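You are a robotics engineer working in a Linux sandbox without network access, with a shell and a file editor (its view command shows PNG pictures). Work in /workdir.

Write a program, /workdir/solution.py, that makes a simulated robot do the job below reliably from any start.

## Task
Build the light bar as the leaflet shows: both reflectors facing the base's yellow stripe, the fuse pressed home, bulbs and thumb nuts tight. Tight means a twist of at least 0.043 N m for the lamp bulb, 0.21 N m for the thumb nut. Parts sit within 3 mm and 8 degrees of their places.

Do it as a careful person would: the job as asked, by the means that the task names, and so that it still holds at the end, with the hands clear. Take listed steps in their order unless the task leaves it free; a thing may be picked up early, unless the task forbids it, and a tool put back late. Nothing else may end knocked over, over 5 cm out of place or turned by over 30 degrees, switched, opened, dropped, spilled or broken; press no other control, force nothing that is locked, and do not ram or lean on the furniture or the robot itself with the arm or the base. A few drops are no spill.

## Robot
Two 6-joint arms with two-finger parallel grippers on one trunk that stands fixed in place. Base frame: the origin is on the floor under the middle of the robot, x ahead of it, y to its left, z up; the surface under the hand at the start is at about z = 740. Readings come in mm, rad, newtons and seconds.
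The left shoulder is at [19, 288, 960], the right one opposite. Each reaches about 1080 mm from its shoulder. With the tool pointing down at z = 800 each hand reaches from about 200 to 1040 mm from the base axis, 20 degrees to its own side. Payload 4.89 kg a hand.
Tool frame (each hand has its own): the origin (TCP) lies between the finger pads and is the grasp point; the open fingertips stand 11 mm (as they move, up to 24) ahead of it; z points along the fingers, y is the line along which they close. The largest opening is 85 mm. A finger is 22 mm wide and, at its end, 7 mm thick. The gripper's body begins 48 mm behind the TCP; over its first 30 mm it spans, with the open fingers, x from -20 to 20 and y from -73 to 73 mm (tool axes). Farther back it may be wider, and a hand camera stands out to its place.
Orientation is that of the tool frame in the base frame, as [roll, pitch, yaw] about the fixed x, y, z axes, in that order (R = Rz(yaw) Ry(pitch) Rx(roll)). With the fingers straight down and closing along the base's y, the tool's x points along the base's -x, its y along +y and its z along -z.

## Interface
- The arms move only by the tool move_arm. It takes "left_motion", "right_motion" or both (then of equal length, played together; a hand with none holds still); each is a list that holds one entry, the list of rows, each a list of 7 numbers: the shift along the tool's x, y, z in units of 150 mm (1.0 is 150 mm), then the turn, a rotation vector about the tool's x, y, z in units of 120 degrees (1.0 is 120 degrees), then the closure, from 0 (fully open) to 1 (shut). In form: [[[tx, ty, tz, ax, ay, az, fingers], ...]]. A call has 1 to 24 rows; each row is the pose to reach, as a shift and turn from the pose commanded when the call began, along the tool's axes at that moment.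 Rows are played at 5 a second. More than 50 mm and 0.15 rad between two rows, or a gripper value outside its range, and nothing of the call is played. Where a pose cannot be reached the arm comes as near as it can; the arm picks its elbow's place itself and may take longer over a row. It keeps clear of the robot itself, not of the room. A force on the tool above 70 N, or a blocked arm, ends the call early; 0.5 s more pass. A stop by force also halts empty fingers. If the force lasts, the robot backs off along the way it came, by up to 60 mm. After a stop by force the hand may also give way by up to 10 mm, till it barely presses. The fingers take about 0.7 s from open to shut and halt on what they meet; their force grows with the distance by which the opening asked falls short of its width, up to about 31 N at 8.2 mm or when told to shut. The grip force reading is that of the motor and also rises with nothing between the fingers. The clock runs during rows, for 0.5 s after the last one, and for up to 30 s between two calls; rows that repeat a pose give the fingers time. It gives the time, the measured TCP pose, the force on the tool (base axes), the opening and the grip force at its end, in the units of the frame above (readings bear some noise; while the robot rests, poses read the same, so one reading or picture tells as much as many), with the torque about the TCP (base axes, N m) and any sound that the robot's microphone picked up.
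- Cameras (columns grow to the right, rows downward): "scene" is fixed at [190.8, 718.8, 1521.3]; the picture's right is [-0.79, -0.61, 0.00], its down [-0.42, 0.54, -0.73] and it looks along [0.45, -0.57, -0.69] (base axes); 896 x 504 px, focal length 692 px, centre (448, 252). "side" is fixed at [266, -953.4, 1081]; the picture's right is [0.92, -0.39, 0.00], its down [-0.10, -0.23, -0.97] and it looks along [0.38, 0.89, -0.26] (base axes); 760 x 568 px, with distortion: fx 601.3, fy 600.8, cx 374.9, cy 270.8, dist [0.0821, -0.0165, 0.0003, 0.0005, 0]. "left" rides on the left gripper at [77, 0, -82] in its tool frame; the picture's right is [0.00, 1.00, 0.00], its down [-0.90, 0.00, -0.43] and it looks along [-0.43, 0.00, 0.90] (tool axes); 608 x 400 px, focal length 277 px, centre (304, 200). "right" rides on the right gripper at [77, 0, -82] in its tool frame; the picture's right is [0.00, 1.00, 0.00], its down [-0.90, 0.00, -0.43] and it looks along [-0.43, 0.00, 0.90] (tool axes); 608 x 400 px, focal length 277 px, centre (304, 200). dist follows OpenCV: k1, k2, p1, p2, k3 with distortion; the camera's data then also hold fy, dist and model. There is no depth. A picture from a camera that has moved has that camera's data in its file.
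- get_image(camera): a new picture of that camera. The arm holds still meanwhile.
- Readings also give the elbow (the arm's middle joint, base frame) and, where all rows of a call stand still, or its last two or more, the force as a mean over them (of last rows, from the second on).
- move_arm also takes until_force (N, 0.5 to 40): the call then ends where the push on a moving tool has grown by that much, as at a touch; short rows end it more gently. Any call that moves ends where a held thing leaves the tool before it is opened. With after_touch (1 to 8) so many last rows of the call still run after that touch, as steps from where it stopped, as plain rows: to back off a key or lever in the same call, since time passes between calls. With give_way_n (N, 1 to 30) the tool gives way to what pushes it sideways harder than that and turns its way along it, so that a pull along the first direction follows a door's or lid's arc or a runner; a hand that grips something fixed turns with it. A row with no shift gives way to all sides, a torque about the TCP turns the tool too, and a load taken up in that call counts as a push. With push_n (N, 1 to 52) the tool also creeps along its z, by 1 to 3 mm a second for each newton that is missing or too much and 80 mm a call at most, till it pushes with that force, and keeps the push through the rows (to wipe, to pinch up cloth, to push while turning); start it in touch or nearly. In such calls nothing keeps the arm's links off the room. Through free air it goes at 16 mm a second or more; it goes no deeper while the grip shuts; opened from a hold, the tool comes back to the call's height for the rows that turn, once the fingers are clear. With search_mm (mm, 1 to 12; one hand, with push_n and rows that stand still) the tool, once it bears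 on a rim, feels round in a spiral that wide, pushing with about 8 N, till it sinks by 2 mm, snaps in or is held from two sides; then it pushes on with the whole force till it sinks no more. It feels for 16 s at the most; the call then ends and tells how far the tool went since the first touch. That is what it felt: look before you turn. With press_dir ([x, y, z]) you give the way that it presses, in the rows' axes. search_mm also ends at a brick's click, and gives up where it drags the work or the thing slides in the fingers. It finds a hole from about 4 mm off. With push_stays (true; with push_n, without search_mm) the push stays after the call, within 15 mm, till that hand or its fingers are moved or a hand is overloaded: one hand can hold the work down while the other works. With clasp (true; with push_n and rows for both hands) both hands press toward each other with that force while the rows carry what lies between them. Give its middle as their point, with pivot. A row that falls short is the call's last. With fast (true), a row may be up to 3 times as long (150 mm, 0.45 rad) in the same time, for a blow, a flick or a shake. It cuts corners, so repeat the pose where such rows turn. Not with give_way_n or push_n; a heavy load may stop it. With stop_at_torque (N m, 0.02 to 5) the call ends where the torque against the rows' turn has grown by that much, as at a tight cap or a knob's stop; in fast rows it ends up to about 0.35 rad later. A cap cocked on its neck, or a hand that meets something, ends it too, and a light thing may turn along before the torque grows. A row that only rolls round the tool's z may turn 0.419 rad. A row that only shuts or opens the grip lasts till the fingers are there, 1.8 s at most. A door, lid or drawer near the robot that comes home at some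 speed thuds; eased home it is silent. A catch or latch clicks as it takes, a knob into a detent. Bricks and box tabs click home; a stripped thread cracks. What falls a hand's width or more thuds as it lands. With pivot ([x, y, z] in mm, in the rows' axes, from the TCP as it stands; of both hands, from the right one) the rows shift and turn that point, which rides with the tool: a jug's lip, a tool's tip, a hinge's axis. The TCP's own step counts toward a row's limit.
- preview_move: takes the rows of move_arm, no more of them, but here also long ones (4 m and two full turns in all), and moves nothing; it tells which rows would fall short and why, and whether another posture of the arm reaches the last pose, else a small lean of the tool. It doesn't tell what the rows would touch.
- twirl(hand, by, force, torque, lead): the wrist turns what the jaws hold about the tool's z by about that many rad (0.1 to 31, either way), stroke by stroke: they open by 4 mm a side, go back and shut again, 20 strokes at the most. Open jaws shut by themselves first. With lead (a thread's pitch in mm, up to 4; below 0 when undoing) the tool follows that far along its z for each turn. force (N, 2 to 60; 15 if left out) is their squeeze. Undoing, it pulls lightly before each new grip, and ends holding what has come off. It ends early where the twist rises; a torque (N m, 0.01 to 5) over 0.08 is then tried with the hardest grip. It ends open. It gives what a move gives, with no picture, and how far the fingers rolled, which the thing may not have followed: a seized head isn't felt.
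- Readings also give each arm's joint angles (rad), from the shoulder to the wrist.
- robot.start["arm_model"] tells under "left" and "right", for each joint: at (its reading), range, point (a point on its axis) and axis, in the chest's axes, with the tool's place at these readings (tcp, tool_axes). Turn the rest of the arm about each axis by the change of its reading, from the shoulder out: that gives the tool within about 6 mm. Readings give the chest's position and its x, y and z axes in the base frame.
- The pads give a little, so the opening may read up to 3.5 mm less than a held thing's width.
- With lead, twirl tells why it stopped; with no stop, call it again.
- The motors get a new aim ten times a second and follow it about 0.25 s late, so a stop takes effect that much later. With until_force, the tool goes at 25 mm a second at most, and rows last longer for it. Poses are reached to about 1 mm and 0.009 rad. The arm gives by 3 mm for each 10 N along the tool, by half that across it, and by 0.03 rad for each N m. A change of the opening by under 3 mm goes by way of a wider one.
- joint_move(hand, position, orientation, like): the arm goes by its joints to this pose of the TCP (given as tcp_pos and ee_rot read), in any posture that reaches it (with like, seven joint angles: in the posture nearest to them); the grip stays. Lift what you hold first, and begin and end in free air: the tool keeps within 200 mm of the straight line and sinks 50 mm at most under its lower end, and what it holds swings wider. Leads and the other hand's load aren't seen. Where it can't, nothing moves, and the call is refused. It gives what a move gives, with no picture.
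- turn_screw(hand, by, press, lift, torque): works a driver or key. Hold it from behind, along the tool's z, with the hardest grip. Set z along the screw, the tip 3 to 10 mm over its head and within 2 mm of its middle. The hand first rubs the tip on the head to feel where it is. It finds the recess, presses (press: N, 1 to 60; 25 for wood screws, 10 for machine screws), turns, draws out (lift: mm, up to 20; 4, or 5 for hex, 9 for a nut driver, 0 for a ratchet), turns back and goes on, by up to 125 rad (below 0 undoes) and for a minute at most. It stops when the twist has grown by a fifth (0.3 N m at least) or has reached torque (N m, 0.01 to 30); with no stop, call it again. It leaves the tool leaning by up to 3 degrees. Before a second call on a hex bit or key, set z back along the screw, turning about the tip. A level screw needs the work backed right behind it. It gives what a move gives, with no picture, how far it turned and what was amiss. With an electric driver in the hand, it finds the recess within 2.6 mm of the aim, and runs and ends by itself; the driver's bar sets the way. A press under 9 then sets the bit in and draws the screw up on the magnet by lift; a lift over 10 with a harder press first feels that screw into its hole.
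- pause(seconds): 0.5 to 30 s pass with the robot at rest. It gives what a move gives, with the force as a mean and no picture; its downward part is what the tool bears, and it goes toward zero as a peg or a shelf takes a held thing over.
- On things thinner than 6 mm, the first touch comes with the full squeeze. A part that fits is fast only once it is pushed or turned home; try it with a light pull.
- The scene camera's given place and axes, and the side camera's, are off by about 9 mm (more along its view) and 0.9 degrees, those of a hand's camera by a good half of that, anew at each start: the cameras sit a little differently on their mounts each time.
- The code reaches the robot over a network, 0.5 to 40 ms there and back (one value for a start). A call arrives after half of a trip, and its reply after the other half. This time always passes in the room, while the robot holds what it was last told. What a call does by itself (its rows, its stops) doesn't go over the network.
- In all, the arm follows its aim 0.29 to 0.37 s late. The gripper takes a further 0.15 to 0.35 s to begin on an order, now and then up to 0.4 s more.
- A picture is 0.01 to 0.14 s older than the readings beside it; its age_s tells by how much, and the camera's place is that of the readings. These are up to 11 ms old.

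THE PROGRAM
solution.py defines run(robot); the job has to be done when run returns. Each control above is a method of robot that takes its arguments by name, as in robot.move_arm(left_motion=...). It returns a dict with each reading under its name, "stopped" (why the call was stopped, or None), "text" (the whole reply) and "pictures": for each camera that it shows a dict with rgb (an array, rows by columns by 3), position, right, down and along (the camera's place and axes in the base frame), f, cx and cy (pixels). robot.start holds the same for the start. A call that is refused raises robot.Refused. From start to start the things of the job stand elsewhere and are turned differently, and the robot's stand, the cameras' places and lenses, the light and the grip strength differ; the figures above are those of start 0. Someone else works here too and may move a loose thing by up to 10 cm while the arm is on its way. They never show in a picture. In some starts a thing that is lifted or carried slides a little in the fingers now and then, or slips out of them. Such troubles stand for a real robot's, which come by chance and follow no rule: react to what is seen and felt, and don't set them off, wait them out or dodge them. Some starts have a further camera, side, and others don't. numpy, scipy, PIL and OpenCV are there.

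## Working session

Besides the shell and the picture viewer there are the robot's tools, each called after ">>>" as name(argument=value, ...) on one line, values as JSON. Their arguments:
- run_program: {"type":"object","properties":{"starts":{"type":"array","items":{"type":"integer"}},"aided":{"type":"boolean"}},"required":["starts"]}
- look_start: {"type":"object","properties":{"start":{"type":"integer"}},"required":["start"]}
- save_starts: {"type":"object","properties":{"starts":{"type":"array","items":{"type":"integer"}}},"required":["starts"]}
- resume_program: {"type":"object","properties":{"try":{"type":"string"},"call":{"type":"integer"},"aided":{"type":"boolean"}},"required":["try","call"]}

Start 0 reads:
time: 0.0
left_tcp_pos: [545.7, 127.3, 1065.4]
left_ee_rot: [3.141, 0.0, 3.141]
left_wrist_force: [0.1, -0.5, 0.6]
left_moment: [0.01, 0.02, 0.01]
left_grip_width: 85.6
left_grasp_force: 0.1
left_joint angles: [0.304, 0.155, 0.0, 1.6, 1.758, 1.571, 0.304]
left_elbow: [122.5, 394.1, 1382.9]
right_tcp_pos: [539.3, -256.2, 1054.6]
right_ee_rot: [3.141, 0.0, 3.141]
right_wrist_force: [0.5, -0.4, 0.1]
right_moment: [-0.01, 0.0, -0.01]
right_grip_width: 85.5
right_grasp_force: 0.1
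right_joint angles: [0.061, 0.016, 0.0, 1.782, 1.798, 1.571, 0.061]
right_elbow: [65.6, -412.2, 1387.0]
chest position: [-0.1, -0.0, 959.9]
chest axes: [[1.0, 0.0, 0.0], [0.0, 1.0, 0.0], [0.0, 0.0, 1.0]]
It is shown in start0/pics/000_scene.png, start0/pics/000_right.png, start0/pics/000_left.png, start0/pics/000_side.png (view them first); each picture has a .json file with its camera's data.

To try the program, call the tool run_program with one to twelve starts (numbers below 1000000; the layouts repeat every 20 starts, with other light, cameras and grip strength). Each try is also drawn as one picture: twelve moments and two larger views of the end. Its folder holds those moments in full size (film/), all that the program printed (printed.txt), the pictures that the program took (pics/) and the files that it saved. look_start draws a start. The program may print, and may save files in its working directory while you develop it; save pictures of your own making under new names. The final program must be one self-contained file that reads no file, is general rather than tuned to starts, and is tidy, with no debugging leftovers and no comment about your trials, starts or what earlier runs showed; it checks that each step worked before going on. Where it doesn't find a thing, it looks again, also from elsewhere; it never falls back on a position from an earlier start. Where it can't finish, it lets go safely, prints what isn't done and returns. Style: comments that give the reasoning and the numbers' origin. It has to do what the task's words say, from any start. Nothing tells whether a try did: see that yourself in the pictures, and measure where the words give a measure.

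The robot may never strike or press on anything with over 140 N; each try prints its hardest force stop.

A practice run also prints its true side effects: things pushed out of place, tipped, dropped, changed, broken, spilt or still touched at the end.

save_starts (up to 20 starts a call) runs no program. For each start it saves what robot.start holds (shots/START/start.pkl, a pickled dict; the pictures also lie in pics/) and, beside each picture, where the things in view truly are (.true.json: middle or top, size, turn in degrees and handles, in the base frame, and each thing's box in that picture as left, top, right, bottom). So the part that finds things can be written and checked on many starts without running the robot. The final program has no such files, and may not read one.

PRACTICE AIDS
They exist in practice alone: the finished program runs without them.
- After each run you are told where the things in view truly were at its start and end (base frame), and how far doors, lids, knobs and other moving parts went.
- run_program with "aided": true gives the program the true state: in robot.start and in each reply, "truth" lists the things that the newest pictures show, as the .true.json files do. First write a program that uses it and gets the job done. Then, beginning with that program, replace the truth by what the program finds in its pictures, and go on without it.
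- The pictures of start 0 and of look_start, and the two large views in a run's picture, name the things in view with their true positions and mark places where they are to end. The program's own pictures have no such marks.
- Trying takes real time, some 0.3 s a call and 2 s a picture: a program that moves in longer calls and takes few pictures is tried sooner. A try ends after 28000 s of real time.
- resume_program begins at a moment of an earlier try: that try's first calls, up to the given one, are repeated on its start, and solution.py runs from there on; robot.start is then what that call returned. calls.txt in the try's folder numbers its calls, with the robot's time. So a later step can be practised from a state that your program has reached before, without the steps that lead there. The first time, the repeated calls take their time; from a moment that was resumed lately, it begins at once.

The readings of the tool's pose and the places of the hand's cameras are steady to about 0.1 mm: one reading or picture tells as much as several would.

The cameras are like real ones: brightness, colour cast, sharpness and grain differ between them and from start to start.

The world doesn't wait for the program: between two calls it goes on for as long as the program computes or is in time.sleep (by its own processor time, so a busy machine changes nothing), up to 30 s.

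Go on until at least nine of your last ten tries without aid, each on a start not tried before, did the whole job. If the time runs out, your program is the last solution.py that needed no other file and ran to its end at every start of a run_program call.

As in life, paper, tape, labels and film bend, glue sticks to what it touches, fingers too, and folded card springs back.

```bash
cd /workdir; ls -laR . | head -60; cat start0/pics/*.json; nproc; free -g; python3 -V
```

```text
.:
total 16
drwxr-xr-x  4 agent agent 4096 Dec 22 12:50 .
drwxr-xr-x 22 root  root  4096 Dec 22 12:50 ..
drwxr-xr-x  2 agent agent 4096 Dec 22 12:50 pics
drwxr-xr-x  3 agent agent 4096 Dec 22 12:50 start0

./pics:
total 8
drwxr-xr-x 2 agent agent 4096 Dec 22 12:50 .
drwxr-xr-x 4 agent agent 4096 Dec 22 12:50 ..

./start0:
total 12
drwxr-xr-x 3 agent agent 4096 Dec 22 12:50 .
drwxr-xr-x 4 agent agent 4096 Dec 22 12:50 ..
drwxr-xr-x 2 agent agent 4096 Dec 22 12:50 pics

./start0/pics:
total 1780
drwxr-xr-x 2 agent agent   4096 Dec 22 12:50 .
drwxr-xr-x 3 agent agent   4096 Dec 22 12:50 ..
-rw-r--r-- 1 agent agent    193 Jan  1  1970 000_left.json
-rw-r--r-- 1 agent agent 314854 Jan  1  1970 000_left.png
-rw-r--r-- 1 agent agent    195 Jan  1  1970 000_right.json
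-rw-r--r-- 1 agent agent 318714 Jan  1  1970 000_right.png
-rw-r--r-- 1 agent agent    195 Jan  1  1970 000_scene.json
-rw-r--r-- 1 agent agent 617671 Jan  1  1970 000_scene.png
-rw-r--r-- 1 agent agent    275 Jan  1  1970 000_side.json
-rw-r--r-- 1 agent agent 542488 Jan  1  1970 000_side.png
{"position": [469.0, 127.5, 1147.6], "right": [-0.0005, 1.0, 0.0003], "down": [0.9031, 0.0003, 0.4295], "along": [0.4295, 0.0004, -0.9031], "f": 277.0, "cx": 304.0, "cy": 200.0, "age_s": 0.134}{"position": [463.5, -255.8, 1136.0], "right": [-0.0001, 1.0, 0.0006], "down": [0.9032, -0.0002, 0.4293], "along": [0.4293, 0.0006, -0.9032], "f": 277.0, "cx": 304.0, "cy": 200.0, "age_s": 0.127}{"position": [190.8, 718.8, 1521.3], "right": [-0.789, -0.6144, 0.0], "down": [-0.4218, 0.5417, -0.727], "along": [0.4467, -0.5736, -0.6866], "f": 692.4, "cx": 448.0, "cy": 252.0, "age_s": 0.132}{"position": [266.0, -953.4, 1081.0], "right": [0.9188, -0.3947, 0.0], "down": [-0.1008, -0.2347, -0.9668], "along": [0.3817, 0.8883, -0.2554], "f": 601.3, "cx": 374.9, "cy": 270.8, "fy": 600.8, "dist": [0.0821, -0.0165, 0.0003, 0.0005, 0], "model": "radial", "age_s": 0.121}2
               total        used        free      shared  buff/cache   available
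Mem:               3           0           3           0           0           3
Swap:              0           0           0
Python 3.13.15
```

View /workdir/start0/pics/000_scene.png

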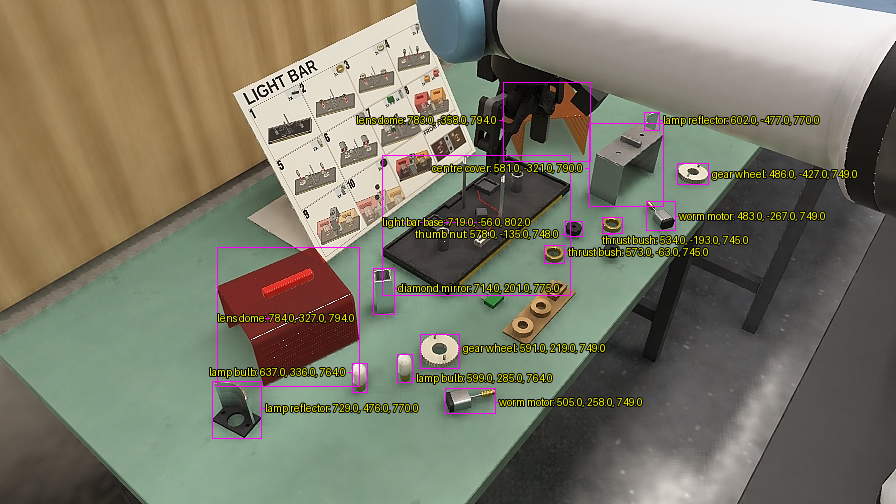

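View /workdir/start0/pics/000_right.png

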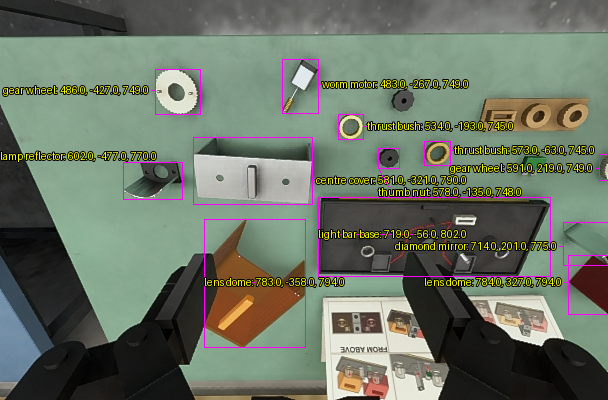

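View /workdir/start0/pics/000_left.png

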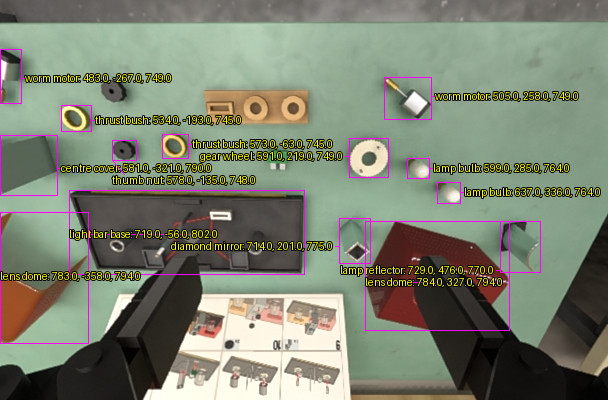

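View /workdir/start0/pics/000_side.png

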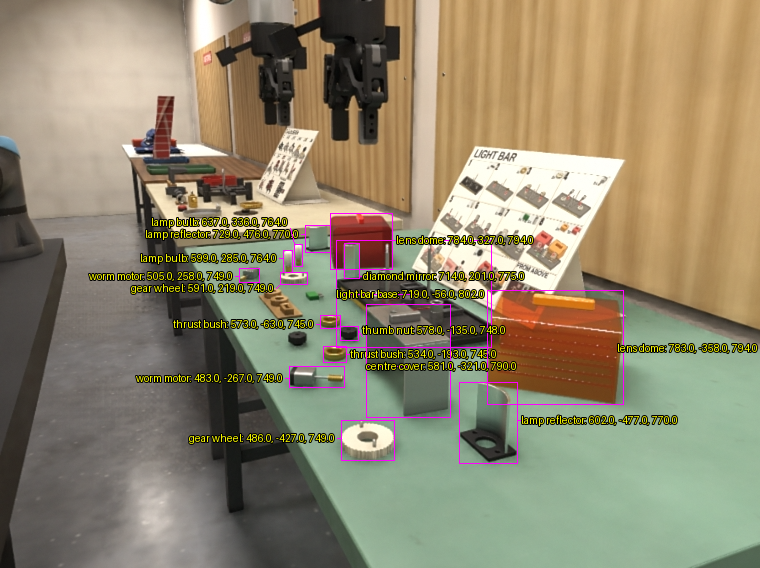

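>>> save_starts(starts=[0,1,2,3,4,5,6,7,8,9,10,11,12,13,14,15,16,17,18,19])

```text
shots/0: start.pkl, pics/000_scene.true.json, pics/000_right.true.json, pics/000_left.true.json, pics/000_side.true.json
shots/1: start.pkl, pics/000_scene.true.json, pics/000_right.true.json, pics/000_left.true.json, pics/000_side.true.json
shots/2: start.pkl, pics/000_scene.true.json, pics/000_right.true.json, pics/000_left.true.json, pics/000_side.true.json
shots/3: start.pkl, pics/000_scene.true.json, pics/000_right.true.json, pics/000_left.true.json, pics/000_side.true.json
shots/4: start.pkl, pics/000_scene.true.json, pics/000_right.true.json, pics/000_left.true.json, pics/000_side.true.json
shots/5: start.pkl, pics/000_scene.true.json, pics/000_right.true.json, pics/000_left.true.json, pics/000_side.true.json
shots/6: start.pkl, pics/000_scene.true.json, pics/000_right.true.json, pics/000_left.true.json, pics/000_side.true.json
shots/7: start.pkl, pics/000_scene.true.json, pics/000_right.true.json, pics/000_left.true.json, pics/000_side.true.json
shots/8: start.pkl, pics/000_scene.true.json, pics/000_right.true.json, pics/000_left.true.json, pics/000_side.true.json
shots/9: start.pkl, pics/000_scene.true.json, pics/000_right.true.json, pics/000_left.true.json, pics/000_side.true.json
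shots/10: start.pkl, pics/000_scene.true.json, pics/000_right.true.json, pics/000_left.true.json, pics/000_side.true.json
shots/11: start.pkl, pics/000_scene.true.json, pics/000_right.true.json, pics/000_left.true.json, pics/000_side.true.json
shots/12: start.pkl, pics/000_scene.true.json, pics/000_right.true.json, pics/000_left.true.json, pics/000_side.true.json
shots/13: start.pkl, pics/000_scene.true.json, pics/000_right.true.json, pics/000_left.true.json, pics/000_side.true.json
shots/14: start.pkl, pics/000_scene.true.json, pics/000_right.true.json, pics/000_left.true.json, pics/000_side.true.json
shots/15: start.pkl, pics/000_scene.true.json, pics/000_right.true.json, pics/000_left.true.json, pics/000_side.true.json
shots/16: start.pkl, pics/000_scene.true.json, pics/000_right.true.json, pics/000_left.true.json, pics/000_side.true.json
shots/17: start.pkl, pics/000_scene.true.json, pics/000_right.true.json, pics/000_left.true.json, pics/000_side.true.json
shots/18: start.pkl, pics/000_scene.true.json, pics/000_right.true.json, pics/000_left.true.json, pics/000_side.true.json
shots/19: start.pkl, pics/000_scene.true.json, pics/000_right.true.json, pics/000_left.true.json, pics/000_side.true.json
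```

```bash
cd /workdir; ls shots/0 shots/0/pics; for c in scene right left side; do cat shots/0/pics/000_$c.true.json; echo; done; python3 -c "
import pickle
d=pickle.load(open('shots/0/start.pkl','rb'))
for k,v in d.items():
    if k!='pictures': print(k,v)
print({c:{k:(v.shape if k=='rgb' else v) for k,v in p.items()} for c,p in d['pictures'].items()})
"; pip list 2>/dev/null; which gcc g++ cc clang
```

```text
shots/0:
pics
start.pkl

shots/0/pics:
000_left.json
000_left.png
000_left.true.json
000_right.json
000_right.png
000_right.true.json
000_scene.json
000_scene.png
000_scene.true.json
000_side.json
000_side.png
000_side.true.json
{"time_s": 0.0, "things": [{"name": "light bar base", "centre": [719.0, -56.0, 802.0], "size": [356.0, 144.0, 125.0], "yaw": -91.0, "tilt": 0, "foot_top_z": [740.0, 865.0], "box": [382, 155, 570, 295]}, {"name": "thrust bush", "centre": [573.0, -63.0, 745.0], "size": [33.0, 33.0, 10.0], "yaw": -31.0, "tilt": 0, "foot_top_z": [740.0, 750.0], "box": [544, 245, 564, 263]}, {"name": "gear wheel", "centre": [591.0, 219.0, 749.0], "size": [56.0, 56.0, 18.0], "yaw": -32.0, "tilt": 0, "foot_top_z": [740.0, 758.0], "box": [420, 334, 459, 368]}, {"name": "worm motor", "centre": [505.0, 258.0, 749.0], "size": [24.0, 67.0, 19.0], "yaw": -35.0, "tilt": 0, "foot_top_z": [740.0, 759.0], "box": [445, 388, 495, 413]}, {"name": "lamp reflector", "centre": [729.0, 476.0, 770.0], "size": [54.0, 34.0, 60.0], "yaw": -170.0, "tilt": 0, "foot_top_z": [740.0, 800.0], "box": [212, 381, 261, 438]}, {"name": "lens dome", "centre": [784.0, 327.0, 794.0], "size": [151.0, 132.0, 108.0], "yaw": -107.0, "tilt": 0, "foot_top_z": [740.0, 848.0], "box": [217, 247, 359, 386]}, {"name": "thrust bush", "centre": [534.0, -193.0, 745.0], "size": [33.0, 33.0, 10.0], "yaw": -47.0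, "tilt": 0, "foot_top_z": [740.0, 750.0], "box": [602, 217, 622, 233]}, {"name": "gear wheel", "centre": [486.0, -427.0, 749.0], "size": [56.0, 56.0, 18.0], "yaw": -94.0, "tilt": 0, "foot_top_z": [740.0, 758.0], "box": [677, 163, 708, 184]}, {"name": "worm motor", "centre": [483.0, -267.0, 749.0], "size": [24.0, 67.0, 19.0], "yaw": 59.0, "tilt": 0, "foot_top_z": [740.0, 759.0], "box": [646, 201, 675, 230]}, {"name": "lamp reflector", "centre": [602.0, -477.0, 770.0], "size": [54.0, 34.0, 60.0], "yaw": -89.0, "tilt": 0, "foot_top_z": [740.0, 800.0], "box": [644, 112, 659, 130]}, {"name": "lens dome", "centre": [783.0, -358.0, 794.0], "size": [151.0, 132.0, 108.0], "yaw": -42.0, "tilt": 0, "foot_top_z": [740.0, 848.0], "box": [503, 82, 590, 161]}, {"name": "diamond mirror", "centre": [714.0, 201.0, 775.0], "size": [26.0, 26.0, 70.0], "yaw": -42.0, "tilt": 0, "foot_top_z": [740.0, 810.0], "box": [373, 268, 394, 314]}, {"name": "centre cover", "centre": [581.0, -321.0, 790.0], "size": [56.0, 140.0, 100.0], "yaw": -4.0, "tilt": 0, "foot_top_z": [740.0, 840.0], "box": [589, 123, 663, 206]}, {"name": "lamp bulb", "centre": [637.0, 336.0, 764.0], "size": [19.0, 19.0, 48.0], "yaw": 69.0, "tilt": 0, "foot_top_z": [740.0, 788.0], "box": [352, 363, 367, 392]}, {"name": "thumb nut", "centre": [578.0, -135.0, 748.0], "size": [28.0, 28.0, 16.0], "yaw": 84.0, "tilt": 0, "foot_top_z": [740.0, 756.0], "box": [565, 221, 582, 236]}, {"name": "lamp bulb", "centre": [599.0, 285.0, 764.0], "size": [19.0, 19.0, 48.0], "yaw": -101.0, "tilt": 0, "foot_top_z": [740.0, 788.0], "box": [397, 354, 412, 382]}]}
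{"time_s": 0.0, "things": [{"name": "light bar base", "centre": [719.0, -56.0, 802.0], "size": [356.0, 144.0, 125.0], "yaw": -91.0, "tilt": 0, "foot_top_z": [740.0, 865.0], "box": [318, 197, 550, 276]}, {"name": "thrust bush", "centre": [573.0, -63.0, 745.0], "size": [33.0, 33.0, 10.0], "yaw": -31.0, "tilt": 0, "foot_top_z": [740.0, 750.0], "box": [424, 141, 450, 165]}, {"name": "gear wheel", "centre": [591.0, 219.0, 749.0], "size": [56.0, 56.0, 18.0], "yaw": -32.0, "tilt": 0, "foot_top_z": [740.0, 758.0], "box": [599, 154, 608, 180]}, {"name": "worm motor", "centre": [505.0, 258.0, 749.0], "size": [24.0, 67.0, 19.0], "yaw": -35.0, "tilt": 0, "foot_top_z": [740.0, 759.0]}, {"name": "lamp reflector", "centre": [729.0, 476.0, 770.0], "size": [54.0, 34.0, 60.0], "yaw": -170.0, "tilt": 0, "foot_top_z": [740.0, 800.0]}, {"name": "lens dome", "centre": [784.0, 327.0, 794.0], "size": [151.0, 132.0, 108.0], "yaw": -107.0, "tilt": 0, "foot_top_z": [740.0, 848.0], "box": [568, 255, 608, 314]}, {"name": "thrust bush", "centre": [534.0, -193.0, 745.0], "size": [33.0, 33.0, 10.0], "yaw": -47.0, "tilt": 0, "foot_top_z": [740.0, 750.0], "box": [338, 114, 363, 139]}, {"name": "gear wheel", "centre": [486.0, -427.0, 749.0], "size": [56.0, 56.0, 18.0], "yaw": -94.0, "tilt": 0, "foot_top_z": [740.0, 758.0], "box": [155, 69, 200, 114]}, {"name": "worm motor", "centre": [483.0, -267.0, 749.0], "size": [24.0, 67.0, 19.0], "yaw": 59.0, "tilt": 0, "foot_top_z": [740.0, 759.0], "box": [282, 59, 318, 113]}, {"name": "lamp reflector", "centre": [602.0, -477.0, 770.0], "size": [54.0, 34.0, 60.0], "yaw": -89.0, "tilt": 0, "foot_top_z": [740.0, 800.0], "box": [123, 162, 182, 199]}, {"name": "lens dome", "centre": [783.0, -358.0, 794.0], "size": [151.0, 132.0, 108.0], "yaw": -42.0, "tilt": 0, "foot_top_z":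 [740.0, 848.0], "box": [204, 219, 305, 347]}, {"name": "diamond mirror", "centre": [714.0, 201.0, 775.0], "size": [26.0, 26.0, 70.0], "yaw": -42.0, "tilt": 0, "foot_top_z": [740.0, 810.0], "box": [563, 222, 608, 265]}, {"name": "centre cover", "centre": [581.0, -321.0, 790.0], "size": [56.0, 140.0, 100.0], "yaw": -4.0, "tilt": 0, "foot_top_z": [740.0, 840.0], "box": [193, 137, 312, 204]}, {"name": "lamp bulb", "centre": [637.0, 336.0, 764.0], "size": [19.0, 19.0, 48.0], "yaw": 69.0, "tilt": 0, "foot_top_z": [740.0, 788.0]}, {"name": "thumb nut", "centre": [578.0, -135.0, 748.0], "size": [28.0, 28.0, 16.0], "yaw": 84.0, "tilt": 0, "foot_top_z": [740.0, 756.0], "box": [378, 148, 399, 168]}, {"name": "lamp bulb", "centre": [599.0, 285.0, 764.0], "size": [19.0, 19.0, 48.0], "yaw": -101.0, "tilt": 0, "foot_top_z": [740.0, 788.0]}]}
{"time_s": 0.0, "things": [{"name": "light bar base", "centre": [719.0, -56.0, 802.0], "size": [356.0, 144.0, 125.0], "yaw": -91.0, "tilt": 0, "foot_top_z": [740.0, 865.0], "box": [69, 190, 304, 274]}, {"name": "thrust bush", "centre": [573.0, -63.0, 745.0], "size": [33.0, 33.0, 10.0], "yaw": -31.0, "tilt": 0, "foot_top_z": [740.0, 750.0], "box": [162, 134, 188, 158]}, {"name": "gear wheel", "centre": [591.0, 219.0, 749.0], "size": [56.0, 56.0, 18.0], "yaw": -32.0, "tilt": 0, "foot_top_z": [740.0, 758.0], "box": [349, 138, 388, 177]}, {"name": "worm motor", "centre": [505.0, 258.0, 749.0], "size": [24.0, 67.0, 19.0], "yaw": -35.0, "tilt": 0, "foot_top_z": [740.0, 759.0], "box": [384, 77, 431, 119]}, {"name": "lamp reflector", "centre": [729.0, 476.0, 770.0], "size": [54.0, 34.0, 60.0], "yaw": -170.0, "tilt": 0, "foot_top_z": [740.0, 800.0], "box": [500, 221, 540, 272]}, {"name": "lens dome", "centre": [784.0, 327.0, 794.0], "size": [151.0, 132.0,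 108.0], "yaw": -107.0, "tilt": 0, "foot_top_z": [740.0, 848.0], "box": [365, 221, 509, 330]}, {"name": "thrust bush", "centre": [534.0, -193.0, 745.0], "size": [33.0, 33.0, 10.0], "yaw": -47.0, "tilt": 0, "foot_top_z": [740.0, 750.0], "box": [61, 105, 91, 131]}, {"name": "gear wheel", "centre": [486.0, -427.0, 749.0], "size": [56.0, 56.0, 18.0], "yaw": -94.0, "tilt": 0, "foot_top_z": [740.0, 758.0]}, {"name": "worm motor", "centre": [483.0, -267.0, 749.0], "size": [24.0, 67.0, 19.0], "yaw": 59.0, "tilt": 0, "foot_top_z": [740.0, 759.0], "box": [0, 49, 21, 103]}, {"name": "lamp reflector", "centre": [602.0, -477.0, 770.0], "size": [54.0, 34.0, 60.0], "yaw": -89.0, "tilt": 0, "foot_top_z": [740.0, 800.0]}, {"name": "lens dome", "centre": [783.0, -358.0, 794.0], "size": [151.0, 132.0, 108.0], "yaw": -42.0, "tilt": 0, "foot_top_z": [740.0, 848.0], "box": [0, 212, 88, 343]}, {"name": "diamond mirror", "centre": [714.0, 201.0, 775.0], "size": [26.0, 26.0, 70.0], "yaw": -42.0, "tilt": 0, "foot_top_z": [740.0, 810.0], "box": [339, 218, 370, 263]}, {"name": "centre cover", "centre": [581.0, -321.0, 790.0], "size": [56.0, 140.0, 100.0], "yaw": -4.0, "tilt": 0, "foot_top_z": [740.0, 840.0], "box": [0, 135, 57, 195]}, {"name": "lamp bulb", "centre": [637.0, 336.0, 764.0], "size": [19.0, 19.0, 48.0], "yaw": 69.0, "tilt": 0, "foot_top_z": [740.0, 788.0], "box": [437, 182, 460, 203]}, {"name": "thumb nut", "centre": [578.0, -135.0, 748.0], "size": [28.0, 28.0, 16.0], "yaw": 84.0, "tilt": 0, "foot_top_z": [740.0, 756.0], "box": [112, 140, 136, 160]}, {"name": "lamp bulb", "centre": [599.0, 285.0, 764.0], "size": [19.0, 19.0, 48.0], "yaw": -101.0, "tilt": 0, "foot_top_z": [740.0, 788.0], "box": [407, 158, 429, 178]}]}
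{"time_s": 0.0, "things": [{"name": "light bar base", "centre": [719.0, -56.0, 802.0], "size": [356.0, 144.0, 125.0], "yaw": -91.0, "tilt": 0, "foot_top_z": [740.0, 865.0], "box": [336, 240, 491, 347]}, {"name": "thrust bush", "centre": [573.0, -63.0, 745.0], "size": [33.0, 33.0, 10.0], "yaw": -31.0, "tilt": 0, "foot_top_z": [740.0, 750.0], "box": [320, 315, 340, 328]}, {"name": "gear wheel", "centre": [591.0, 219.0, 749.0], "size": [56.0, 56.0, 18.0], "yaw": -32.0, "tilt": 0, "foot_top_z": [740.0, 758.0], "box": [280, 272, 307, 284]}, {"name": "worm motor", "centre": [505.0, 258.0, 749.0], "size": [24.0, 67.0, 19.0], "yaw": -35.0, "tilt": 0, "foot_top_z": [740.0, 759.0], "box": [239, 268, 259, 282]}, {"name": "lamp reflector", "centre": [729.0, 476.0, 770.0], "size": [54.0, 34.0, 60.0], "yaw": -170.0, "tilt": 0, "foot_top_z": [740.0, 800.0], "box": [305, 225, 330, 252]}, {"name": "lens dome", "centre": [784.0, 327.0, 794.0], "size": [151.0, 132.0, 108.0], "yaw": -107.0, "tilt": 0, "foot_top_z": [740.0, 848.0], "box": [330, 213, 392, 269]}, {"name": "thrust bush", "centre": [534.0, -193.0, 745.0], "size": [33.0, 33.0, 10.0], "yaw": -47.0, "tilt": 0, "foot_top_z": [740.0, 750.0], "box": [323, 346, 346, 362]}, {"name": "gear wheel", "centre": [486.0, -427.0, 749.0], "size": [56.0, 56.0, 18.0], "yaw": -94.0, "tilt": 0, "foot_top_z": [740.0, 758.0], "box": [341, 420, 394, 460]}, {"name": "worm motor", "centre": [483.0, -267.0, 749.0], "size": [24.0, 67.0, 19.0], "yaw": 59.0, "tilt": 0, "foot_top_z": [740.0, 759.0], "box": [289, 366, 344, 387]}, {"name": "lamp reflector", "centre": [602.0, -477.0, 770.0], "size": [54.0, 34.0, 60.0], "yaw": -89.0, "tilt": 0, "foot_top_z": [740.0, 800.0], "box": [459, 382, 517, 463]}, {"name": "lens dome", "centre": [783.0, -358.0, 794.0], "size":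 [151.0, 132.0, 108.0], "yaw": -42.0, "tilt": 0, "foot_top_z": [740.0, 848.0], "box": [487, 290, 623, 404]}, {"name": "diamond mirror", "centre": [714.0, 201.0, 775.0], "size": [26.0, 26.0, 70.0], "yaw": -42.0, "tilt": 0, "foot_top_z": [740.0, 810.0], "box": [344, 243, 359, 278]}, {"name": "centre cover", "centre": [581.0, -321.0, 790.0], "size": [56.0, 140.0, 100.0], "yaw": -4.0, "tilt": 0, "foot_top_z": [740.0, 840.0], "box": [366, 304, 450, 417]}, {"name": "lamp bulb", "centre": [637.0, 336.0, 764.0], "size": [19.0, 19.0, 48.0], "yaw": 69.0, "tilt": 0, "foot_top_z": [740.0, 788.0], "box": [294, 244, 302, 266]}, {"name": "thumb nut", "centre": [578.0, -135.0, 748.0], "size": [28.0, 28.0, 16.0], "yaw": 84.0, "tilt": 0, "foot_top_z": [740.0, 756.0], "box": [340, 326, 358, 340]}, {"name": "lamp bulb", "centre": [599.0, 285.0, 764.0], "size": [19.0, 19.0, 48.0], "yaw": -101.0, "tilt": 0, "foot_top_z": [740.0, 788.0], "box": [283, 250, 292, 272]}]}
stopped None
text time: 0.0
left_tcp_pos: [545.7, 127.3, 1065.4]
left_ee_rot: [3.141, 0.0, 3.141]
left_wrist_force: [0.1, -0.5, 0.6]
left_moment: [0.01, 0.02, 0.01]
left_grip_width: 85.6
left_grasp_force: 0.1
left_joint angles: [0.304, 0.155, 0.0, 1.6, 1.758, 1.571, 0.304]
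left_elbow: [122.5, 394.1, 1382.9]
right_tcp_pos: [539.3, -256.2, 1054.6]
right_ee_rot: [3.141, 0.0, 3.141]
right_wrist_force: [0.5, -0.4, 0.1]
right_moment: [-0.01, 0.0, -0.01]
right_grip_width: 85.5
right_grasp_force: 0.1
right_joint angles: [0.061, 0.016, 0.0, 1.782, 1.798, 1.571, 0.061]
right_elbow: [65.6, -412.2, 1387.0]
chest position: [-0.1, -0.0, 959.9]
chest axes: [[1.0, 0.0, 0.0], [0.0, 1.0, 0.0], [0.0, 0.0, 1.0]]
time 0.0
left_tcp_pos [545.7, 127.3, 1065.4]
left_ee_rot [3.141, 0.0, 3.141]
left_wrist_force [0.1, -0.5, 0.6]
left_moment [0.01, 0.02, 0.01]
left_grip_width 85.6
left_grasp_force 0.1
left_joint angles [0.304, 0.155, 0.0, 1.6, 1.758, 1.571, 0.304]
left_elbow [122.5, 394.1, 1382.9]
right_tcp_pos [539.3, -256.2, 1054.6]
right_ee_rot [3.141, 0.0, 3.141]
right_wrist_force [0.5, -0.4, 0.1]
right_moment [-0.01, 0.0, -0.01]
right_grip_width 85.5
right_grasp_force 0.1
right_joint angles [0.061, 0.016, 0.0, 1.782, 1.798, 1.571, 0.061]
right_elbow [65.6, -412.2, 1387.0]
chest position [-0.1, -0.0, 959.9]
chest axes [[1.0, 0.0, 0.0], [0.0, 1.0, 0.0], [0.0, 0.0, 1.0]]
arm_model {'left': {'at': [0.30369, 0.15586, 0.0, 1.60082, 1.75685, 1.57062, 0.30386], 'range': [[-2.96706, 2.96706], [-1.65806, 1.95477], [0.0, 0.0], [0.03491, 2.86234], [-1.15192, 4.76475], [-2.96706, 2.96706], [-3.05433, 3.05433]], 'point': [[60.0, 420.0, 0.0], [18.7, 288.3, 0.0], [18.7, 288.3, 0.0], [120.9, 393.6, 419.8], [488.5, 278.4, 347.4], [450.5, 157.2, 347.4], [545.9, 127.2, 247.4]], 'axis': [[0.0, 0.0, -1.0], [0.2991, 0.9542, 0.0], [0.0, 0.0, 0.0], [0.2991, 0.9542, 0.0], [-0.2991, -0.9542, 0.0], [0.9542, -0.2991, 0.0003], [-0.0002, 0.0003, 1.0]], 'slides': [False, False, False, False, False, False, False], 'tcp': [545.9, 127.2, 105.4], 'tool_axes': [[-1.0, -0.0002, -0.0002], [-0.0002, 1.0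, -0.0003], [0.0002, -0.0003, -1.0]]}, 'right': {'at': [0.06126, 0.01553, 0.0, 1.78198, 1.79751, 1.5708, 0.06126], 'range': [[-2.96706, 2.96706], [-1.65806, 1.95477], [0.0, 0.0], [0.03491, 2.86234], [-1.15192, 4.76475], [-2.96706, 2.96706], [-3.05433, 3.05433]], 'point': [[60.0, -420.0, 0.0], [51.6, -282.3, 0.0], [51.6, -282.3, 0.0], [66.1, -412.6, 424.9], [447.4, -389.2, 336.8], [439.6, -262.5, 336.8], [539.4, -256.3, 236.8]], 'axis': [[0.0, 0.0, 1.0], [-0.0612, 0.9981, 0.0], [0.0, 0.0, 0.0], [-0.0612, 0.9981, 0.0], [0.0612, -0.9981, 0.0], [-0.9981, -0.0612, 0.0], [0.0, 0.0001, -1.0]], 'slides': [False, False, False, False, False, False, False], 'tcp': [539.4, -256.3, 94.8], 'tool_axes': [[-1.0, 0.0, 0.0], [0.0, 1.0, 0.0001], [0.0, 0.0001, -1.0]]}}
{'scene': {'position': array([ 190.8,  718.8, 1521.3]), 'right': array([-0.789 , -0.6144,  0.    ]), 'down': array([-0.4218,  0.5417, -0.727 ]), 'along': array([ 0.4467, -0.5736, -0.6866]), 'f': 692.4, 'cx': 448.0, 'cy': 252.0, 'age_s': 0.132, 'rgb': (504, 896, 3)}, 'right': {'position': array([ 463.5, -255.8, 1136. ]), 'right': array([-1.e-04,  1.e+00,  6.e-04]), 'down': array([ 9.032e-01, -2.000e-04,  4.293e-01]), 'along': array([ 4.293e-01,  6.000e-04, -9.032e-01]), 'f': 277.0, 'cx': 304.0, 'cy': 200.0, 'age_s': 0.127, 'rgb': (400, 608, 3)}, 'left': {'position': array([ 469. ,  127.5, 1147.6]), 'right': array([-5.e-04,  1.e+00,  3.e-04]), 'down': array([9.031e-01, 3.000e-04, 4.295e-01]), 'along': array([ 4.295e-01,  4.000e-04, -9.031e-01]), 'f': 277.0, 'cx': 304.0, 'cy': 200.0, 'age_s': 0.134, 'rgb': (400, 608, 3)}, 'side': {'position': array([ 266. , -953.4, 1081. ]), 'right': array([ 0.9188, -0.3947,  0.    ]), 'down': array([-0.1008, -0.2347, -0.9668]), 'along': array([ 0.3817,  0.8883, -0.2554]), 'f': 601.3, 'cx': 374.9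, 'cy': 270.8, 'fy': 600.8, 'dist': array([ 0.0821, -0.0165,  0.0003,  0.0005,  0.    ]), 'model': 'radial', 'age_s': 0.121, 'rgb': (568, 760, 3)}}which: no gcc in (/usr/local/sbin:/usr/local/bin:/usr/sbin:/usr/bin:/sbin:/bin)
which: no g++ in (/usr/local/sbin:/usr/local/bin:/usr/sbin:/usr/bin:/sbin:/bin)
which: no cc in (/usr/local/sbin:/usr/local/bin:/usr/sbin:/usr/bin:/sbin:/bin)
which: no clang in (/usr/local/sbin:/usr/local/bin:/usr/sbin:/usr/bin:/sbin:/bin)
```

```bash
cd /workdir; python3 -c "
import json,pickle,cv2,numpy as np, scipy
print(cv2.__version__, np.__version__, scipy.__version__)
for s in range(20):
    d=pickle.load(open(f'shots/{s}/start.pkl','rb'))
    t=json.load(open(f'shots/{s}/pics/000_scene.true.json'))
    print('---',s,d['left_tcp_pos'],d['right_tcp_pos'],d['chest position'],d['chest axes'][0],list(d['pictures']), d['pictures']['left']['f'],d['pictures']['scene']['position'])
    for x in t['things']: print('  ',x['name'],x['centre'],x['size'],x['yaw'],x['tilt'],x['foot_top_z'],{k:v for k,v in x.items() if k not in ('name','centre','size','yaw','tilt','foot_top_z','box')})
" | head -150; python3 -c "
import pkgutil
print([m.name for m in pkgutil.iter_modules() if 'site-packages' in str(m.module_finder)])"
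```

```text
4.12.0 2.3.5 1.16.1
--- 0 [545.7, 127.3, 1065.4] [539.3, -256.2, 1054.6] [-0.1, -0.0, 959.9] [1.0, 0.0, 0.0] ['scene', 'right', 'left', 'side'] 277.0 [ 190.8  718.8 1521.3]
   light bar base [719.0, -56.0, 802.0] [356.0, 144.0, 125.0] -91.0 0 [740.0, 865.0] {}
   thrust bush [573.0, -63.0, 745.0] [33.0, 33.0, 10.0] -31.0 0 [740.0, 750.0] {}
   gear wheel [591.0, 219.0, 749.0] [56.0, 56.0, 18.0] -32.0 0 [740.0, 758.0] {}
   worm motor [505.0, 258.0, 749.0] [24.0, 67.0, 19.0] -35.0 0 [740.0, 759.0] {}
   lamp reflector [729.0, 476.0, 770.0] [54.0, 34.0, 60.0] -170.0 0 [740.0, 800.0] {}
   lens dome [784.0, 327.0, 794.0] [151.0, 132.0, 108.0] -107.0 0 [740.0, 848.0] {}
   thrust bush [534.0, -193.0, 745.0] [33.0, 33.0, 10.0] -47.0 0 [740.0, 750.0] {}
   gear wheel [486.0, -427.0, 749.0] [56.0, 56.0, 18.0] -94.0 0 [740.0, 758.0] {}
   worm motor [483.0, -267.0, 749.0] [24.0, 67.0, 19.0] 59.0 0 [740.0, 759.0] {}
   lamp reflector [602.0, -477.0, 770.0] [54.0, 34.0, 60.0] -89.0 0 [740.0, 800.0] {}
   lens dome [783.0, -358.0, 794.0] [151.0, 132.0, 108.0] -42.0 0 [740.0, 848.0] {}
   diamond mirror [714.0, 201.0, 775.0] [26.0, 26.0, 70.0] -42.0 0 [740.0, 810.0] {}
   centre cover [581.0, -321.0, 790.0] [56.0, 140.0, 100.0] -4.0 0 [740.0, 840.0] {}
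   lamp bulb [637.0, 336.0, 764.0] [19.0, 19.0, 48.0] 69.0 0 [740.0, 788.0] {}
   thumb nut [578.0, -135.0, 748.0] [28.0, 28.0, 16.0] 84.0 0 [740.0, 756.0] {}
   lamp bulb [599.0, 285.0, 764.0] [19.0, 19.0, 48.0] -101.0 0 [740.0, 788.0] {}
--- 1 [558.9, 41.9, 1078.6] [485.0, -372.0, 1085.3] [0.1, -0.1, 960.0] [1.0, 0.0004, 0.0] ['scene', 'right', 'left', 'side'] 277.0 [ -23.9 -679.9 1423.9]
   light bar base [753.0, -140.0, 802.0] [356.0, 144.0, 125.0] -94.0 0 [740.0, 865.0] {}
   thrust bush [726.0, -378.0, 745.0] [33.0, 33.0, 10.0] 88.0 0 [740.0, 750.0] {}
   gear wheel [519.0, 157.0, 749.0] [56.0, 56.0, 18.0] -103.0 0 [740.0, 758.0] {}
   worm motor [930.0, 189.0, 749.0] [24.0, 67.0, 19.0] -20.0 0 [740.0, 759.0] {}
   lamp reflector [601.0, 160.0, 770.0] [54.0, 34.0, 60.0] -71.0 0 [740.0, 800.0] {}
   lens dome [738.0, 177.0, 794.0] [151.0, 132.0, 108.0] 17.0 0 [740.0, 848.0] {}
   thrust bush [609.0, -240.0, 745.0] [33.0, 33.0, 10.0] -95.0 0 [740.0, 750.0] {}
   gear wheel [511.0, -317.0, 749.0] [56.0, 56.0, 18.0] -156.0 0 [740.0, 758.0] {}
   worm motor [529.0, -223.0, 749.0] [24.0, 67.0, 19.0] -170.0 0 [740.0, 759.0] {}
   lamp reflector [578.0, -591.0, 770.0] [54.0, 34.0, 60.0] -12.0 0 [740.0, 800.0] {}
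   lens dome [836.0, -459.0, 794.0] [151.0, 132.0, 108.0] 92.0 0 [740.0, 848.0] {}
   diamond mirror [606.0, -160.0, 775.0] [26.0, 26.0, 70.0] 156.0 0 [740.0, 810.0] {}
   centre cover [676.0, -464.0, 790.0] [56.0, 140.0, 100.0] -83.0 0 [740.0, 840.0] {}
   lamp bulb [537.0, 243.0, 764.0] [19.0, 19.0, 48.0] -114.0 0 [740.0, 788.0] {}
   thumb nut [505.0, -61.0, 748.0] [28.0, 28.0, 16.0] -106.0 0 [740.0, 756.0] {}
   lamp bulb [633.0, -38.0, 764.0] [19.0, 19.0, 48.0] -150.0 0 [740.0, 788.0] {}
--- 2 [553.3, 88.8, 1026.8] [554.5, -382.2, 1075.8] [0.1, -0.2, 960.1] [1.0, 0.0004, 0.0] ['scene', 'right', 'left', 'side'] 277.0 [ 902.8 -894.5 1510.7]
   light bar base [785.0, -80.0, 802.0] [356.0, 144.0, 125.0] -90.0 0 [740.0, 865.0] {}
   thrust bush [544.0, 3.0, 745.0] [33.0, 33.0, 10.0] -145.0 0 [740.0, 750.0] {}
   gear wheel [773.0, 303.0, 749.0] [56.0, 56.0, 18.0] 126.0 0 [740.0, 758.0] {}
   worm motor [729.0, 211.0, 749.0] [24.0, 67.0, 19.0] -147.0 0 [740.0, 759.0] {}
   lamp reflector [709.0, 420.0, 770.0] [54.0, 34.0, 60.0] 112.0 0 [740.0, 800.0] {}
   lens dome [972.0, 232.0, 794.0] [151.0, 132.0, 108.0] 133.0 0 [740.0, 848.0] {}
   thrust bush [560.0, -119.0, 745.0] [33.0, 33.0, 10.0] 130.0 0 [740.0, 750.0] {}
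   gear wheel [626.0, -278.0, 749.0] [56.0, 56.0, 18.0] 162.0 0 [740.0, 758.0] {}
   worm motor [579.0, -409.0, 749.0] [24.0, 67.0, 19.0] 163.0 0 [740.0, 759.0] {}
   lamp reflector [741.0, -369.0, 770.0] [54.0, 34.0, 60.0] -133.0 0 [740.0, 800.0] {}
   lens dome [893.0, -467.0, 794.0] [151.0, 132.0, 108.0] 126.0 0 [740.0, 848.0] {}
   diamond mirror [548.0, 298.0, 775.0] [26.0, 26.0, 70.0] -54.0 0 [740.0, 810.0] {}
   centre cover [688.0, -590.0, 790.0] [56.0, 140.0, 100.0] 70.0 0 [740.0, 840.0] {}
   lamp bulb [892.0, -54.0, 764.0] [19.0, 19.0, 48.0] -89.0 0 [740.0, 788.0] {}
   thumb nut [850.0, -306.0, 748.0] [28.0, 28.0, 16.0] -57.0 0 [740.0, 756.0] {}
   lamp bulb [674.0, 22.0, 764.0] [19.0, 19.0, 48.0] 87.0 0 [740.0, 788.0] {}
--- 3 [644.8, 50.2, 986.9] [473.1, -475.7, 1010.8] [0.0, -0.1, 960.1] [1.0, 0.0004, 0.0] ['scene', 'right', 'left', 'side'] 277.0 [ 480.8 -761.2 1632.4]
   light bar base [802.0, -97.0, 802.0] [356.0, 144.0, 125.0] -93.0 0 [740.0, 865.0] {}
   thrust bush [835.0, -355.0, 745.0] [33.0, 33.0, 10.0] 48.0 0 [740.0, 750.0] {}
   gear wheel [580.0, 121.0, 749.0] [56.0, 56.0, 18.0] -96.0 0 [740.0, 758.0] {}
   worm motor [608.0, 370.0, 749.0] [24.0, 67.0, 19.0] 137.0 0 [740.0, 759.0] {}
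   lamp reflector [660.0, 103.0, 770.0] [54.0, 34.0, 60.0] 8.0 0 [740.0, 800.0] {}
   lens dome [815.0, 212.0, 794.0] [151.0, 132.0, 108.0] -70.0 0 [740.0, 848.0] {}
   thrust bush [676.0, -298.0, 745.0] [33.0, 33.0, 10.0] 88.0 0 [740.0, 750.0] {}
   gear wheel [599.0, -394.0, 749.0] [56.0, 56.0, 18.0] -87.0 0 [740.0, 758.0] {}
   worm motor [784.0, -587.0, 749.0] [24.0, 67.0, 19.0] -38.0 0 [740.0, 759.0] {}
   lamp reflector [626.0, -230.0, 770.0] [54.0, 34.0, 60.0] -22.0 0 [740.0, 800.0] {}
   lens dome [937.0, -478.0, 794.0] [151.0, 132.0, 108.0] -90.0 0 [740.0, 848.0] {}
   diamond mirror [623.0, 183.0, 775.0] [26.0, 26.0, 70.0] 102.0 0 [740.0, 810.0] {}
   centre cover [686.0, -406.0, 790.0] [56.0, 140.0, 100.0] 0.0 0 [740.0, 840.0] {}
   lamp bulb [556.0, 52.0, 764.0] [19.0, 19.0, 48.0] 3.0 0 [740.0, 788.0] {}
   thumb nut [587.0, -155.0, 748.0] [28.0, 28.0, 16.0] 36.0 0 [740.0, 756.0] {}
   lamp bulb [604.0, 244.0, 764.0] [19.0, 19.0, 48.0] -63.0 0 [740.0, 788.0] {}
--- 4 [657.2, 208.9, 1031.9] [505.6, -357.4, 1042.2] [0.0, 0.1, 960.0] [1.0, 0.0, 0.0] ['scene', 'right', 'left', 'side'] 277.0 [ 590.7 -864.6 1453.8]
   light bar base [800.0, -25.0, 802.0] [356.0, 144.0, 125.0] -95.0 0 [740.0, 865.0] {}
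   thrust bush [649.0, -63.0, 745.0] [33.0, 33.0, 10.0] -177.0 0 [740.0, 750.0] {}
   gear wheel [659.0, 241.0, 749.0] [56.0, 56.0, 18.0] -100.0 0 [740.0, 758.0] {}
   worm motor [763.0, 239.0, 749.0] [24.0, 67.0, 19.0] 53.0 0 [740.0, 759.0] {}
   lamp reflector [603.0, 397.0, 770.0] [54.0, 34.0, 60.0] -111.0 0 [740.0, 800.0] {}
   lens dome [749.0, 398.0, 794.0] [151.0, 132.0, 108.0] 164.0 0 [740.0, 848.0] {}
   thrust bush [589.0, -88.0, 745.0] [33.0, 33.0, 10.0] 76.0 0 [740.0, 750.0] {}
   gear wheel [633.0, -183.0, 749.0] [56.0, 56.0, 18.0] -16.0 0 [740.0, 758.0] {}
   worm motor [596.0, -359.0, 749.0] [24.0, 67.0, 19.0] -23.0 0 [740.0, 759.0] {}
   lamp reflector [573.0, -444.0, 770.0] [54.0, 34.0, 60.0] 101.0 0 [740.0, 800.0] {}
   lens dome [1002.0, -346.0, 794.0] [151.0, 132.0, 108.0] 41.0 0 [740.0, 848.0] {}
   diamond mirror [548.0, 166.0, 775.0] [26.0, 26.0, 70.0] 169.0 0 [740.0, 810.0] {}
   centre cover [794.0, -473.0, 790.0] [56.0, 140.0, 100.0] -121.0 0 [740.0, 840.0] {}
   lamp bulb [583.0, 301.0, 764.0] [19.0, 19.0, 48.0] -23.0 0 [740.0, 788.0] {}
   thumb nut [552.0, -210.0, 748.0] [28.0, 28.0, 16.0] -133.0 0 [740.0, 756.0] {}
   lamp bulb [554.0, 118.0, 764.0] [19.0, 19.0, 48.0] -24.0 0 [740.0, 788.0] {}
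--- 5 [583.2, 313.9, 1016.7] [634.4, -309.0, 1026.1] [0.2, -0.2, 960.1] [1.0, 0.0004, 0.0] ['scene', 'right', 'left', 'side'] 277.0 [ 995.  -927.2 1782.8]
   light bar base [812.0, 69.0, 802.0] [356.0, 144.0, 125.0] -91.0 0 [740.0, 865.0] {}
   thrust bush [604.0, 271.0, 745.0] [33.0, 33.0, 10.0] 30.0 0 [740.0, 750.0] {}
   gear wheel [619.0, 524.0, 749.0] [56.0, 56.0, 18.0] 135.0 0 [740.0, 758.0] {}
   worm motor [726.0, 565.0, 749.0] [24.0, 67.0, 19.0] 71.0 0 [740.0, 759.0] {}
   lamp reflector [710.0, 385.0, 770.0] [54.0, 34.0, 60.0] -56.0 0 [740.0, 800.0] {}
   lens dome [929.0, 451.0, 794.0] [151.0, 132.0, 108.0] 118.0 0 [740.0, 848.0] {}
   thrust bush [540.0, -126.0, 745.0] [33.0, 33.0, 10.0] 133.0 0 [740.0, 750.0] {}
   gear wheel [646.0, -133.0, 749.0] [56.0, 56.0, 18.0] -107.0 0 [740.0, 758.0] {}
   worm motor [565.0, -290.0, 749.0] [24.0, 67.0, 19.0] 21.0 0 [740.0, 759.0] {}
   lamp reflector [781.0, -303.0, 770.0] [54.0, 34.0, 60.0] 91.0 0 [740.0, 800.0] {}
   lens dome [906.0, -322.0, 794.0] [151.0, 132.0, 108.0] -87.0 0 [740.0, 848.0] {}
   diamond mirror [609.0, 455.0, 775.0] [26.0, 26.0, 70.0] -98.0 0 [740.0, 810.0] {}
   centre cover [652.0, -304.0, 790.0] [56.0, 140.0, 100.0] 19.0 0 [740.0, 840.0] {}
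   lamp bulb [792.0, 285.0, 764.0] [19.0, 19.0, 48.0] -164.0 0 [740.0, 788.0] {}
   thumb nut [676.0, 19.0, 748.0] [28.0, 28.0, 16.0] 72.0 0 [740.0, 756.0] {}
   lamp bulb [711.0, 319.0, 764.0] [19.0, 19.0, 48.0] 111.0 0 [740.0, 788.0] {}
--- 6 [544.2, 133.4, 1075.5] [603.9, -306.5, 1063.0] [-0.0, -0.1, 960.1] [1.0, 0.0004, 0.0] ['scene', 'right', 'left', 'side'] 277.0 [1049.2 1249.9 2005.8]
   light bar base [735.0, -30.0, 802.0] [356.0, 144.0, 125.0] -90.0 0 [740.0, 865.0] {}
   thrust bush [621.0, -89.0, 745.0] [33.0, 33.0, 10.0] 13.0 0 [740.0, 750.0] {}
   gear wheel [638.0, 260.0, 749.0] [56.0, 56.0, 18.0] 50.0 0 [740.0, 758.0] {}
   worm motor [843.0, 434.0, 749.0] [24.0, 67.0, 19.0] 83.0 0 [740.0, 759.0] {}
   lamp reflector [578.0, 336.0, 770.0] [54.0, 34.0, 60.0] -1.0 0 [740.0, 800.0] {}
   lens dome [786.0, 292.0, 794.0] [151.0, 132.0, 108.0] 89.0 0 [740.0, 848.0] {}
   thrust bush [581.0, -221.0, 745.0] [33.0, 33.0, 10.0] 24.0 0 [740.0, 750.0] {}
   gear wheel [509.0, -275.0, 749.0] [56.0, 56.0, 18.0] -92.0 0 [740.0, 758.0] {}
   worm motor [549.0, -346.0, 749.0] [24.0, 67.0, 19.0] -110.0 0 [740.0, 759.0] {}
   lamp reflector [849.0, -215.0, 770.0] [54.0, 34.0, 60.0] -77.0 0 [740.0, 800.0] {}
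   lens dome [700.0, -335.0, 794.0] [151.0, 132.0, 108.0] -82.0 0 [740.0, 848.0] {}
   diamond mirror [576.0, 180.0, 775.0] [26.0, 26.0, 70.0] 77.0 0 [740.0, 810.0] {}
   centre cover [677.0, -505.0, 790.0] [56.0, 140.0, 100.0] 71.0 0 [740.0, 840.0] {}
   lamp bulb [687.0, 460.0, 764.0] [19.0, 19.0, 48.0] -8.0 0 [740.0, 788.0] {}
   thumb nut [612.0, -163.0, 748.0] [28.0, 28.0, 16.0] 133.0 0 [740.0, 756.0] {}
   lamp bulb [514.0, -29.0, 764.0] [19.0, 19.0, 48.0] -71.0 0 [740.0, 788.0] {}
--- 7 [558.6, 46.0, 1071.0] [569.3, -555.0, 1084.0] [0.1, 0.1, 960.0] [1.0, 0.0004, 0.0] ['scene', 'right', 'left', 'side'] 277.0 [ 903.5 -739.3 1658.6]
   light bar base [678.0, -113.0, 802.0] [356.0, 144.0, 125.0] -92.0 0 [740.0, 865.0] {}
   thrust bush [491.0, 84.0, 745.0] [33.0, 33.0, 10.0] 50.0 0 [740.0, 750.0] {}
   gear wheel [411.0, 86.0, 749.0] [56.0, 56.0, 18.0] -88.0 0 [740.0, 758.0] {}
   worm motor [697.0, 244.0, 749.0] [24.0, 67.0, 19.0] -166.0 0 [740.0, 759.0] {}
   lamp reflector [537.0, 166.0, 770.0] [54.0, 34.0, 60.0] 162.0 0 [740.0, 800.0] {}
   lens dome [568.0, 292.0, 794.0] [151.0, 132.0, 108.0] 81.0 0 [740.0, 848.0] {}
   thrust bush [455.0, -415.0, 745.0] [33.0, 33.0, 10.0] -101.0 0 [740.0, 750.0] {}
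   gear wheel [501.0, -317.0, 749.0] [56.0, 56.0, 18.0] 32.0 0 [740.0, 758.0] {}
   worm motor [512.0, -436.0, 749.0] [24.0, 67.0, 19.0] 11.0 0 [740.0, 759.0] {}
   lamp reflector [562.0, -611.0, 770.0] [54.0, 34.0, 60.0] 104.0 0 [740.0, 800.0] {}
   lens dome [827.0, -505.0, 794.0] [151.0, 132.0, 108.0] 103.0 0 [740.0, 848.0] {}
   diamond mirror [524.0, -119.0, 775.0] [26.0, 26.0, 70.0] 35.0 0 [740.0, 810.0] {}
   centre cover [622.0, -436.0, 790.0] [56.0, 140.0, 100.0] 5.0 0 [740.0, 840.0] {}
   lamp bulb [412.0, -15.0, 764.0] [19.0, 19.0, 48.0] -158.0 0 [740.0, 788.0] {}
   thumb nut [493.0, -183.0, 748.0] [28.0, 28.0, 16.0] 110.0 0 [740.0, 756.0] {}
   lamp bulb [550.0, 45.0, 764.0] [19.0, 19.0, 48.0] -160.0 0 [740.0, 788.0] {}
--- 8 [613.9, 225.4, 1069.8] [522.2, -203.4, 1086.6] [0.1, -0.1, 960.1] [1.0, 0.0, 0.0] ['scene', 'right', 'left', 'side'] 277.0 [ 356.5  739.3 1433.9]
   light bar base [818.0, 37.0, 802.0] [356.0, 144.0, 125.0] -94.0 0 [740.0, 865.0] {}
   thrust bush [687.0, -39.0, 745.0] [33.0, 33.0, 10.0] -96.0 0 [740.0, 750.0] {}
   gear wheel [600.0, 280.0, 749.0] [56.0, 56.0, 18.0] 8.0 0 [740.0, 758.0] {}
   worm motor [578.0, 368.0, 749.0] [24.0, 67.0, 19.0] 161.0 0 [740.0, 759.0] {}
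   lamp reflector [748.0, 281.0, 770.0] [54.0, 34.0, 60.0] -77.0 0 [740.0, 800.0] {}
   lens dome [1034.0, 289.0, 794.0] [151.0, 132.0, 108.0] 78.0 0 [740.0, 848.0] {}
   thrust bush [626.0, -153.0, 745.0] [33.0, 33.0, 10.0] 2.0 0 [740.0, 750.0] {}
   gear wheel [833.0, -424.0, 749.0] [56.0, 56.0, 18.0] -45.0 0 [740.0, 758.0] {}
   worm motor [616.0, -236.0, 749.0] [24.0, 67.0, 19.0] 134.0 0 [740.0, 759.0] {}
   lamp reflector [628.0, -321.0, 770.0] [54.0, 34.0, 60.0] -95.0 0 [740.0, 800.0] {}
   lens dome [854.0, -249.0, 794.0] [151.0, 132.0, 108.0] 92.0 0 [740.0, 848.0] {}
   diamond mirror [700.0, 478.0, 775.0] [26.0, 26.0, 70.0] -29.0 0 [740.0, 810.0] {}
['OpenGL', 'PIL', 'absl', 'etils', 'fsspec', 'glfw', 'importlib_resources', 'mujoco', 'numpy', 'scipy', 'typing_extensions', 'zipp']Traceback (most recent call last):
  File "<string>", line 8, in <module>
    for x in t['things']: print('  ',x['name'],x['centre'],x['size'],x['yaw'],x['tilt'],x['foot_top_z'],{k:v for k,v in x.items() if k not in ('name','centre','size','yaw','tilt','foot_top_z','box')})
                          ~~~~~^^^^^^^^^^^^^^^^^^^^^^^^^^^^^^^^^^^^^^^^^^^^^^^^^^^^^^^^^^^^^^^^^^^^^^^^^^^^^^^^^^^^^^^^^^^^^^^^^^^^^^^^^^^^^^^^^^^^^^^^^^^^^^^^^^^^^^^^^^^^^^^^^^^^^^^^^^^^^^^^^^^^^^^^^
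BrokenPipeError: [Errno 32] Broken pipe
```

```bash
cd /workdir; mkdir -p tmp; python3 -c "
import json,pickle,cv2,numpy as np
for g in range(5):
  ims=[]
  for s in range(g*4,g*4+4):
    d=pickle.load(open(f'shots/{s}/start.pkl','rb'))
    ims.append(d['pictures']['scene']['rgb'][:,:,::-1])
  cv2.imwrite(f'tmp/sc{g}.png',np.vstack([np.hstack(ims[:2]),np.hstack(ims[2:])]))
"
```

```text
(no output)
```

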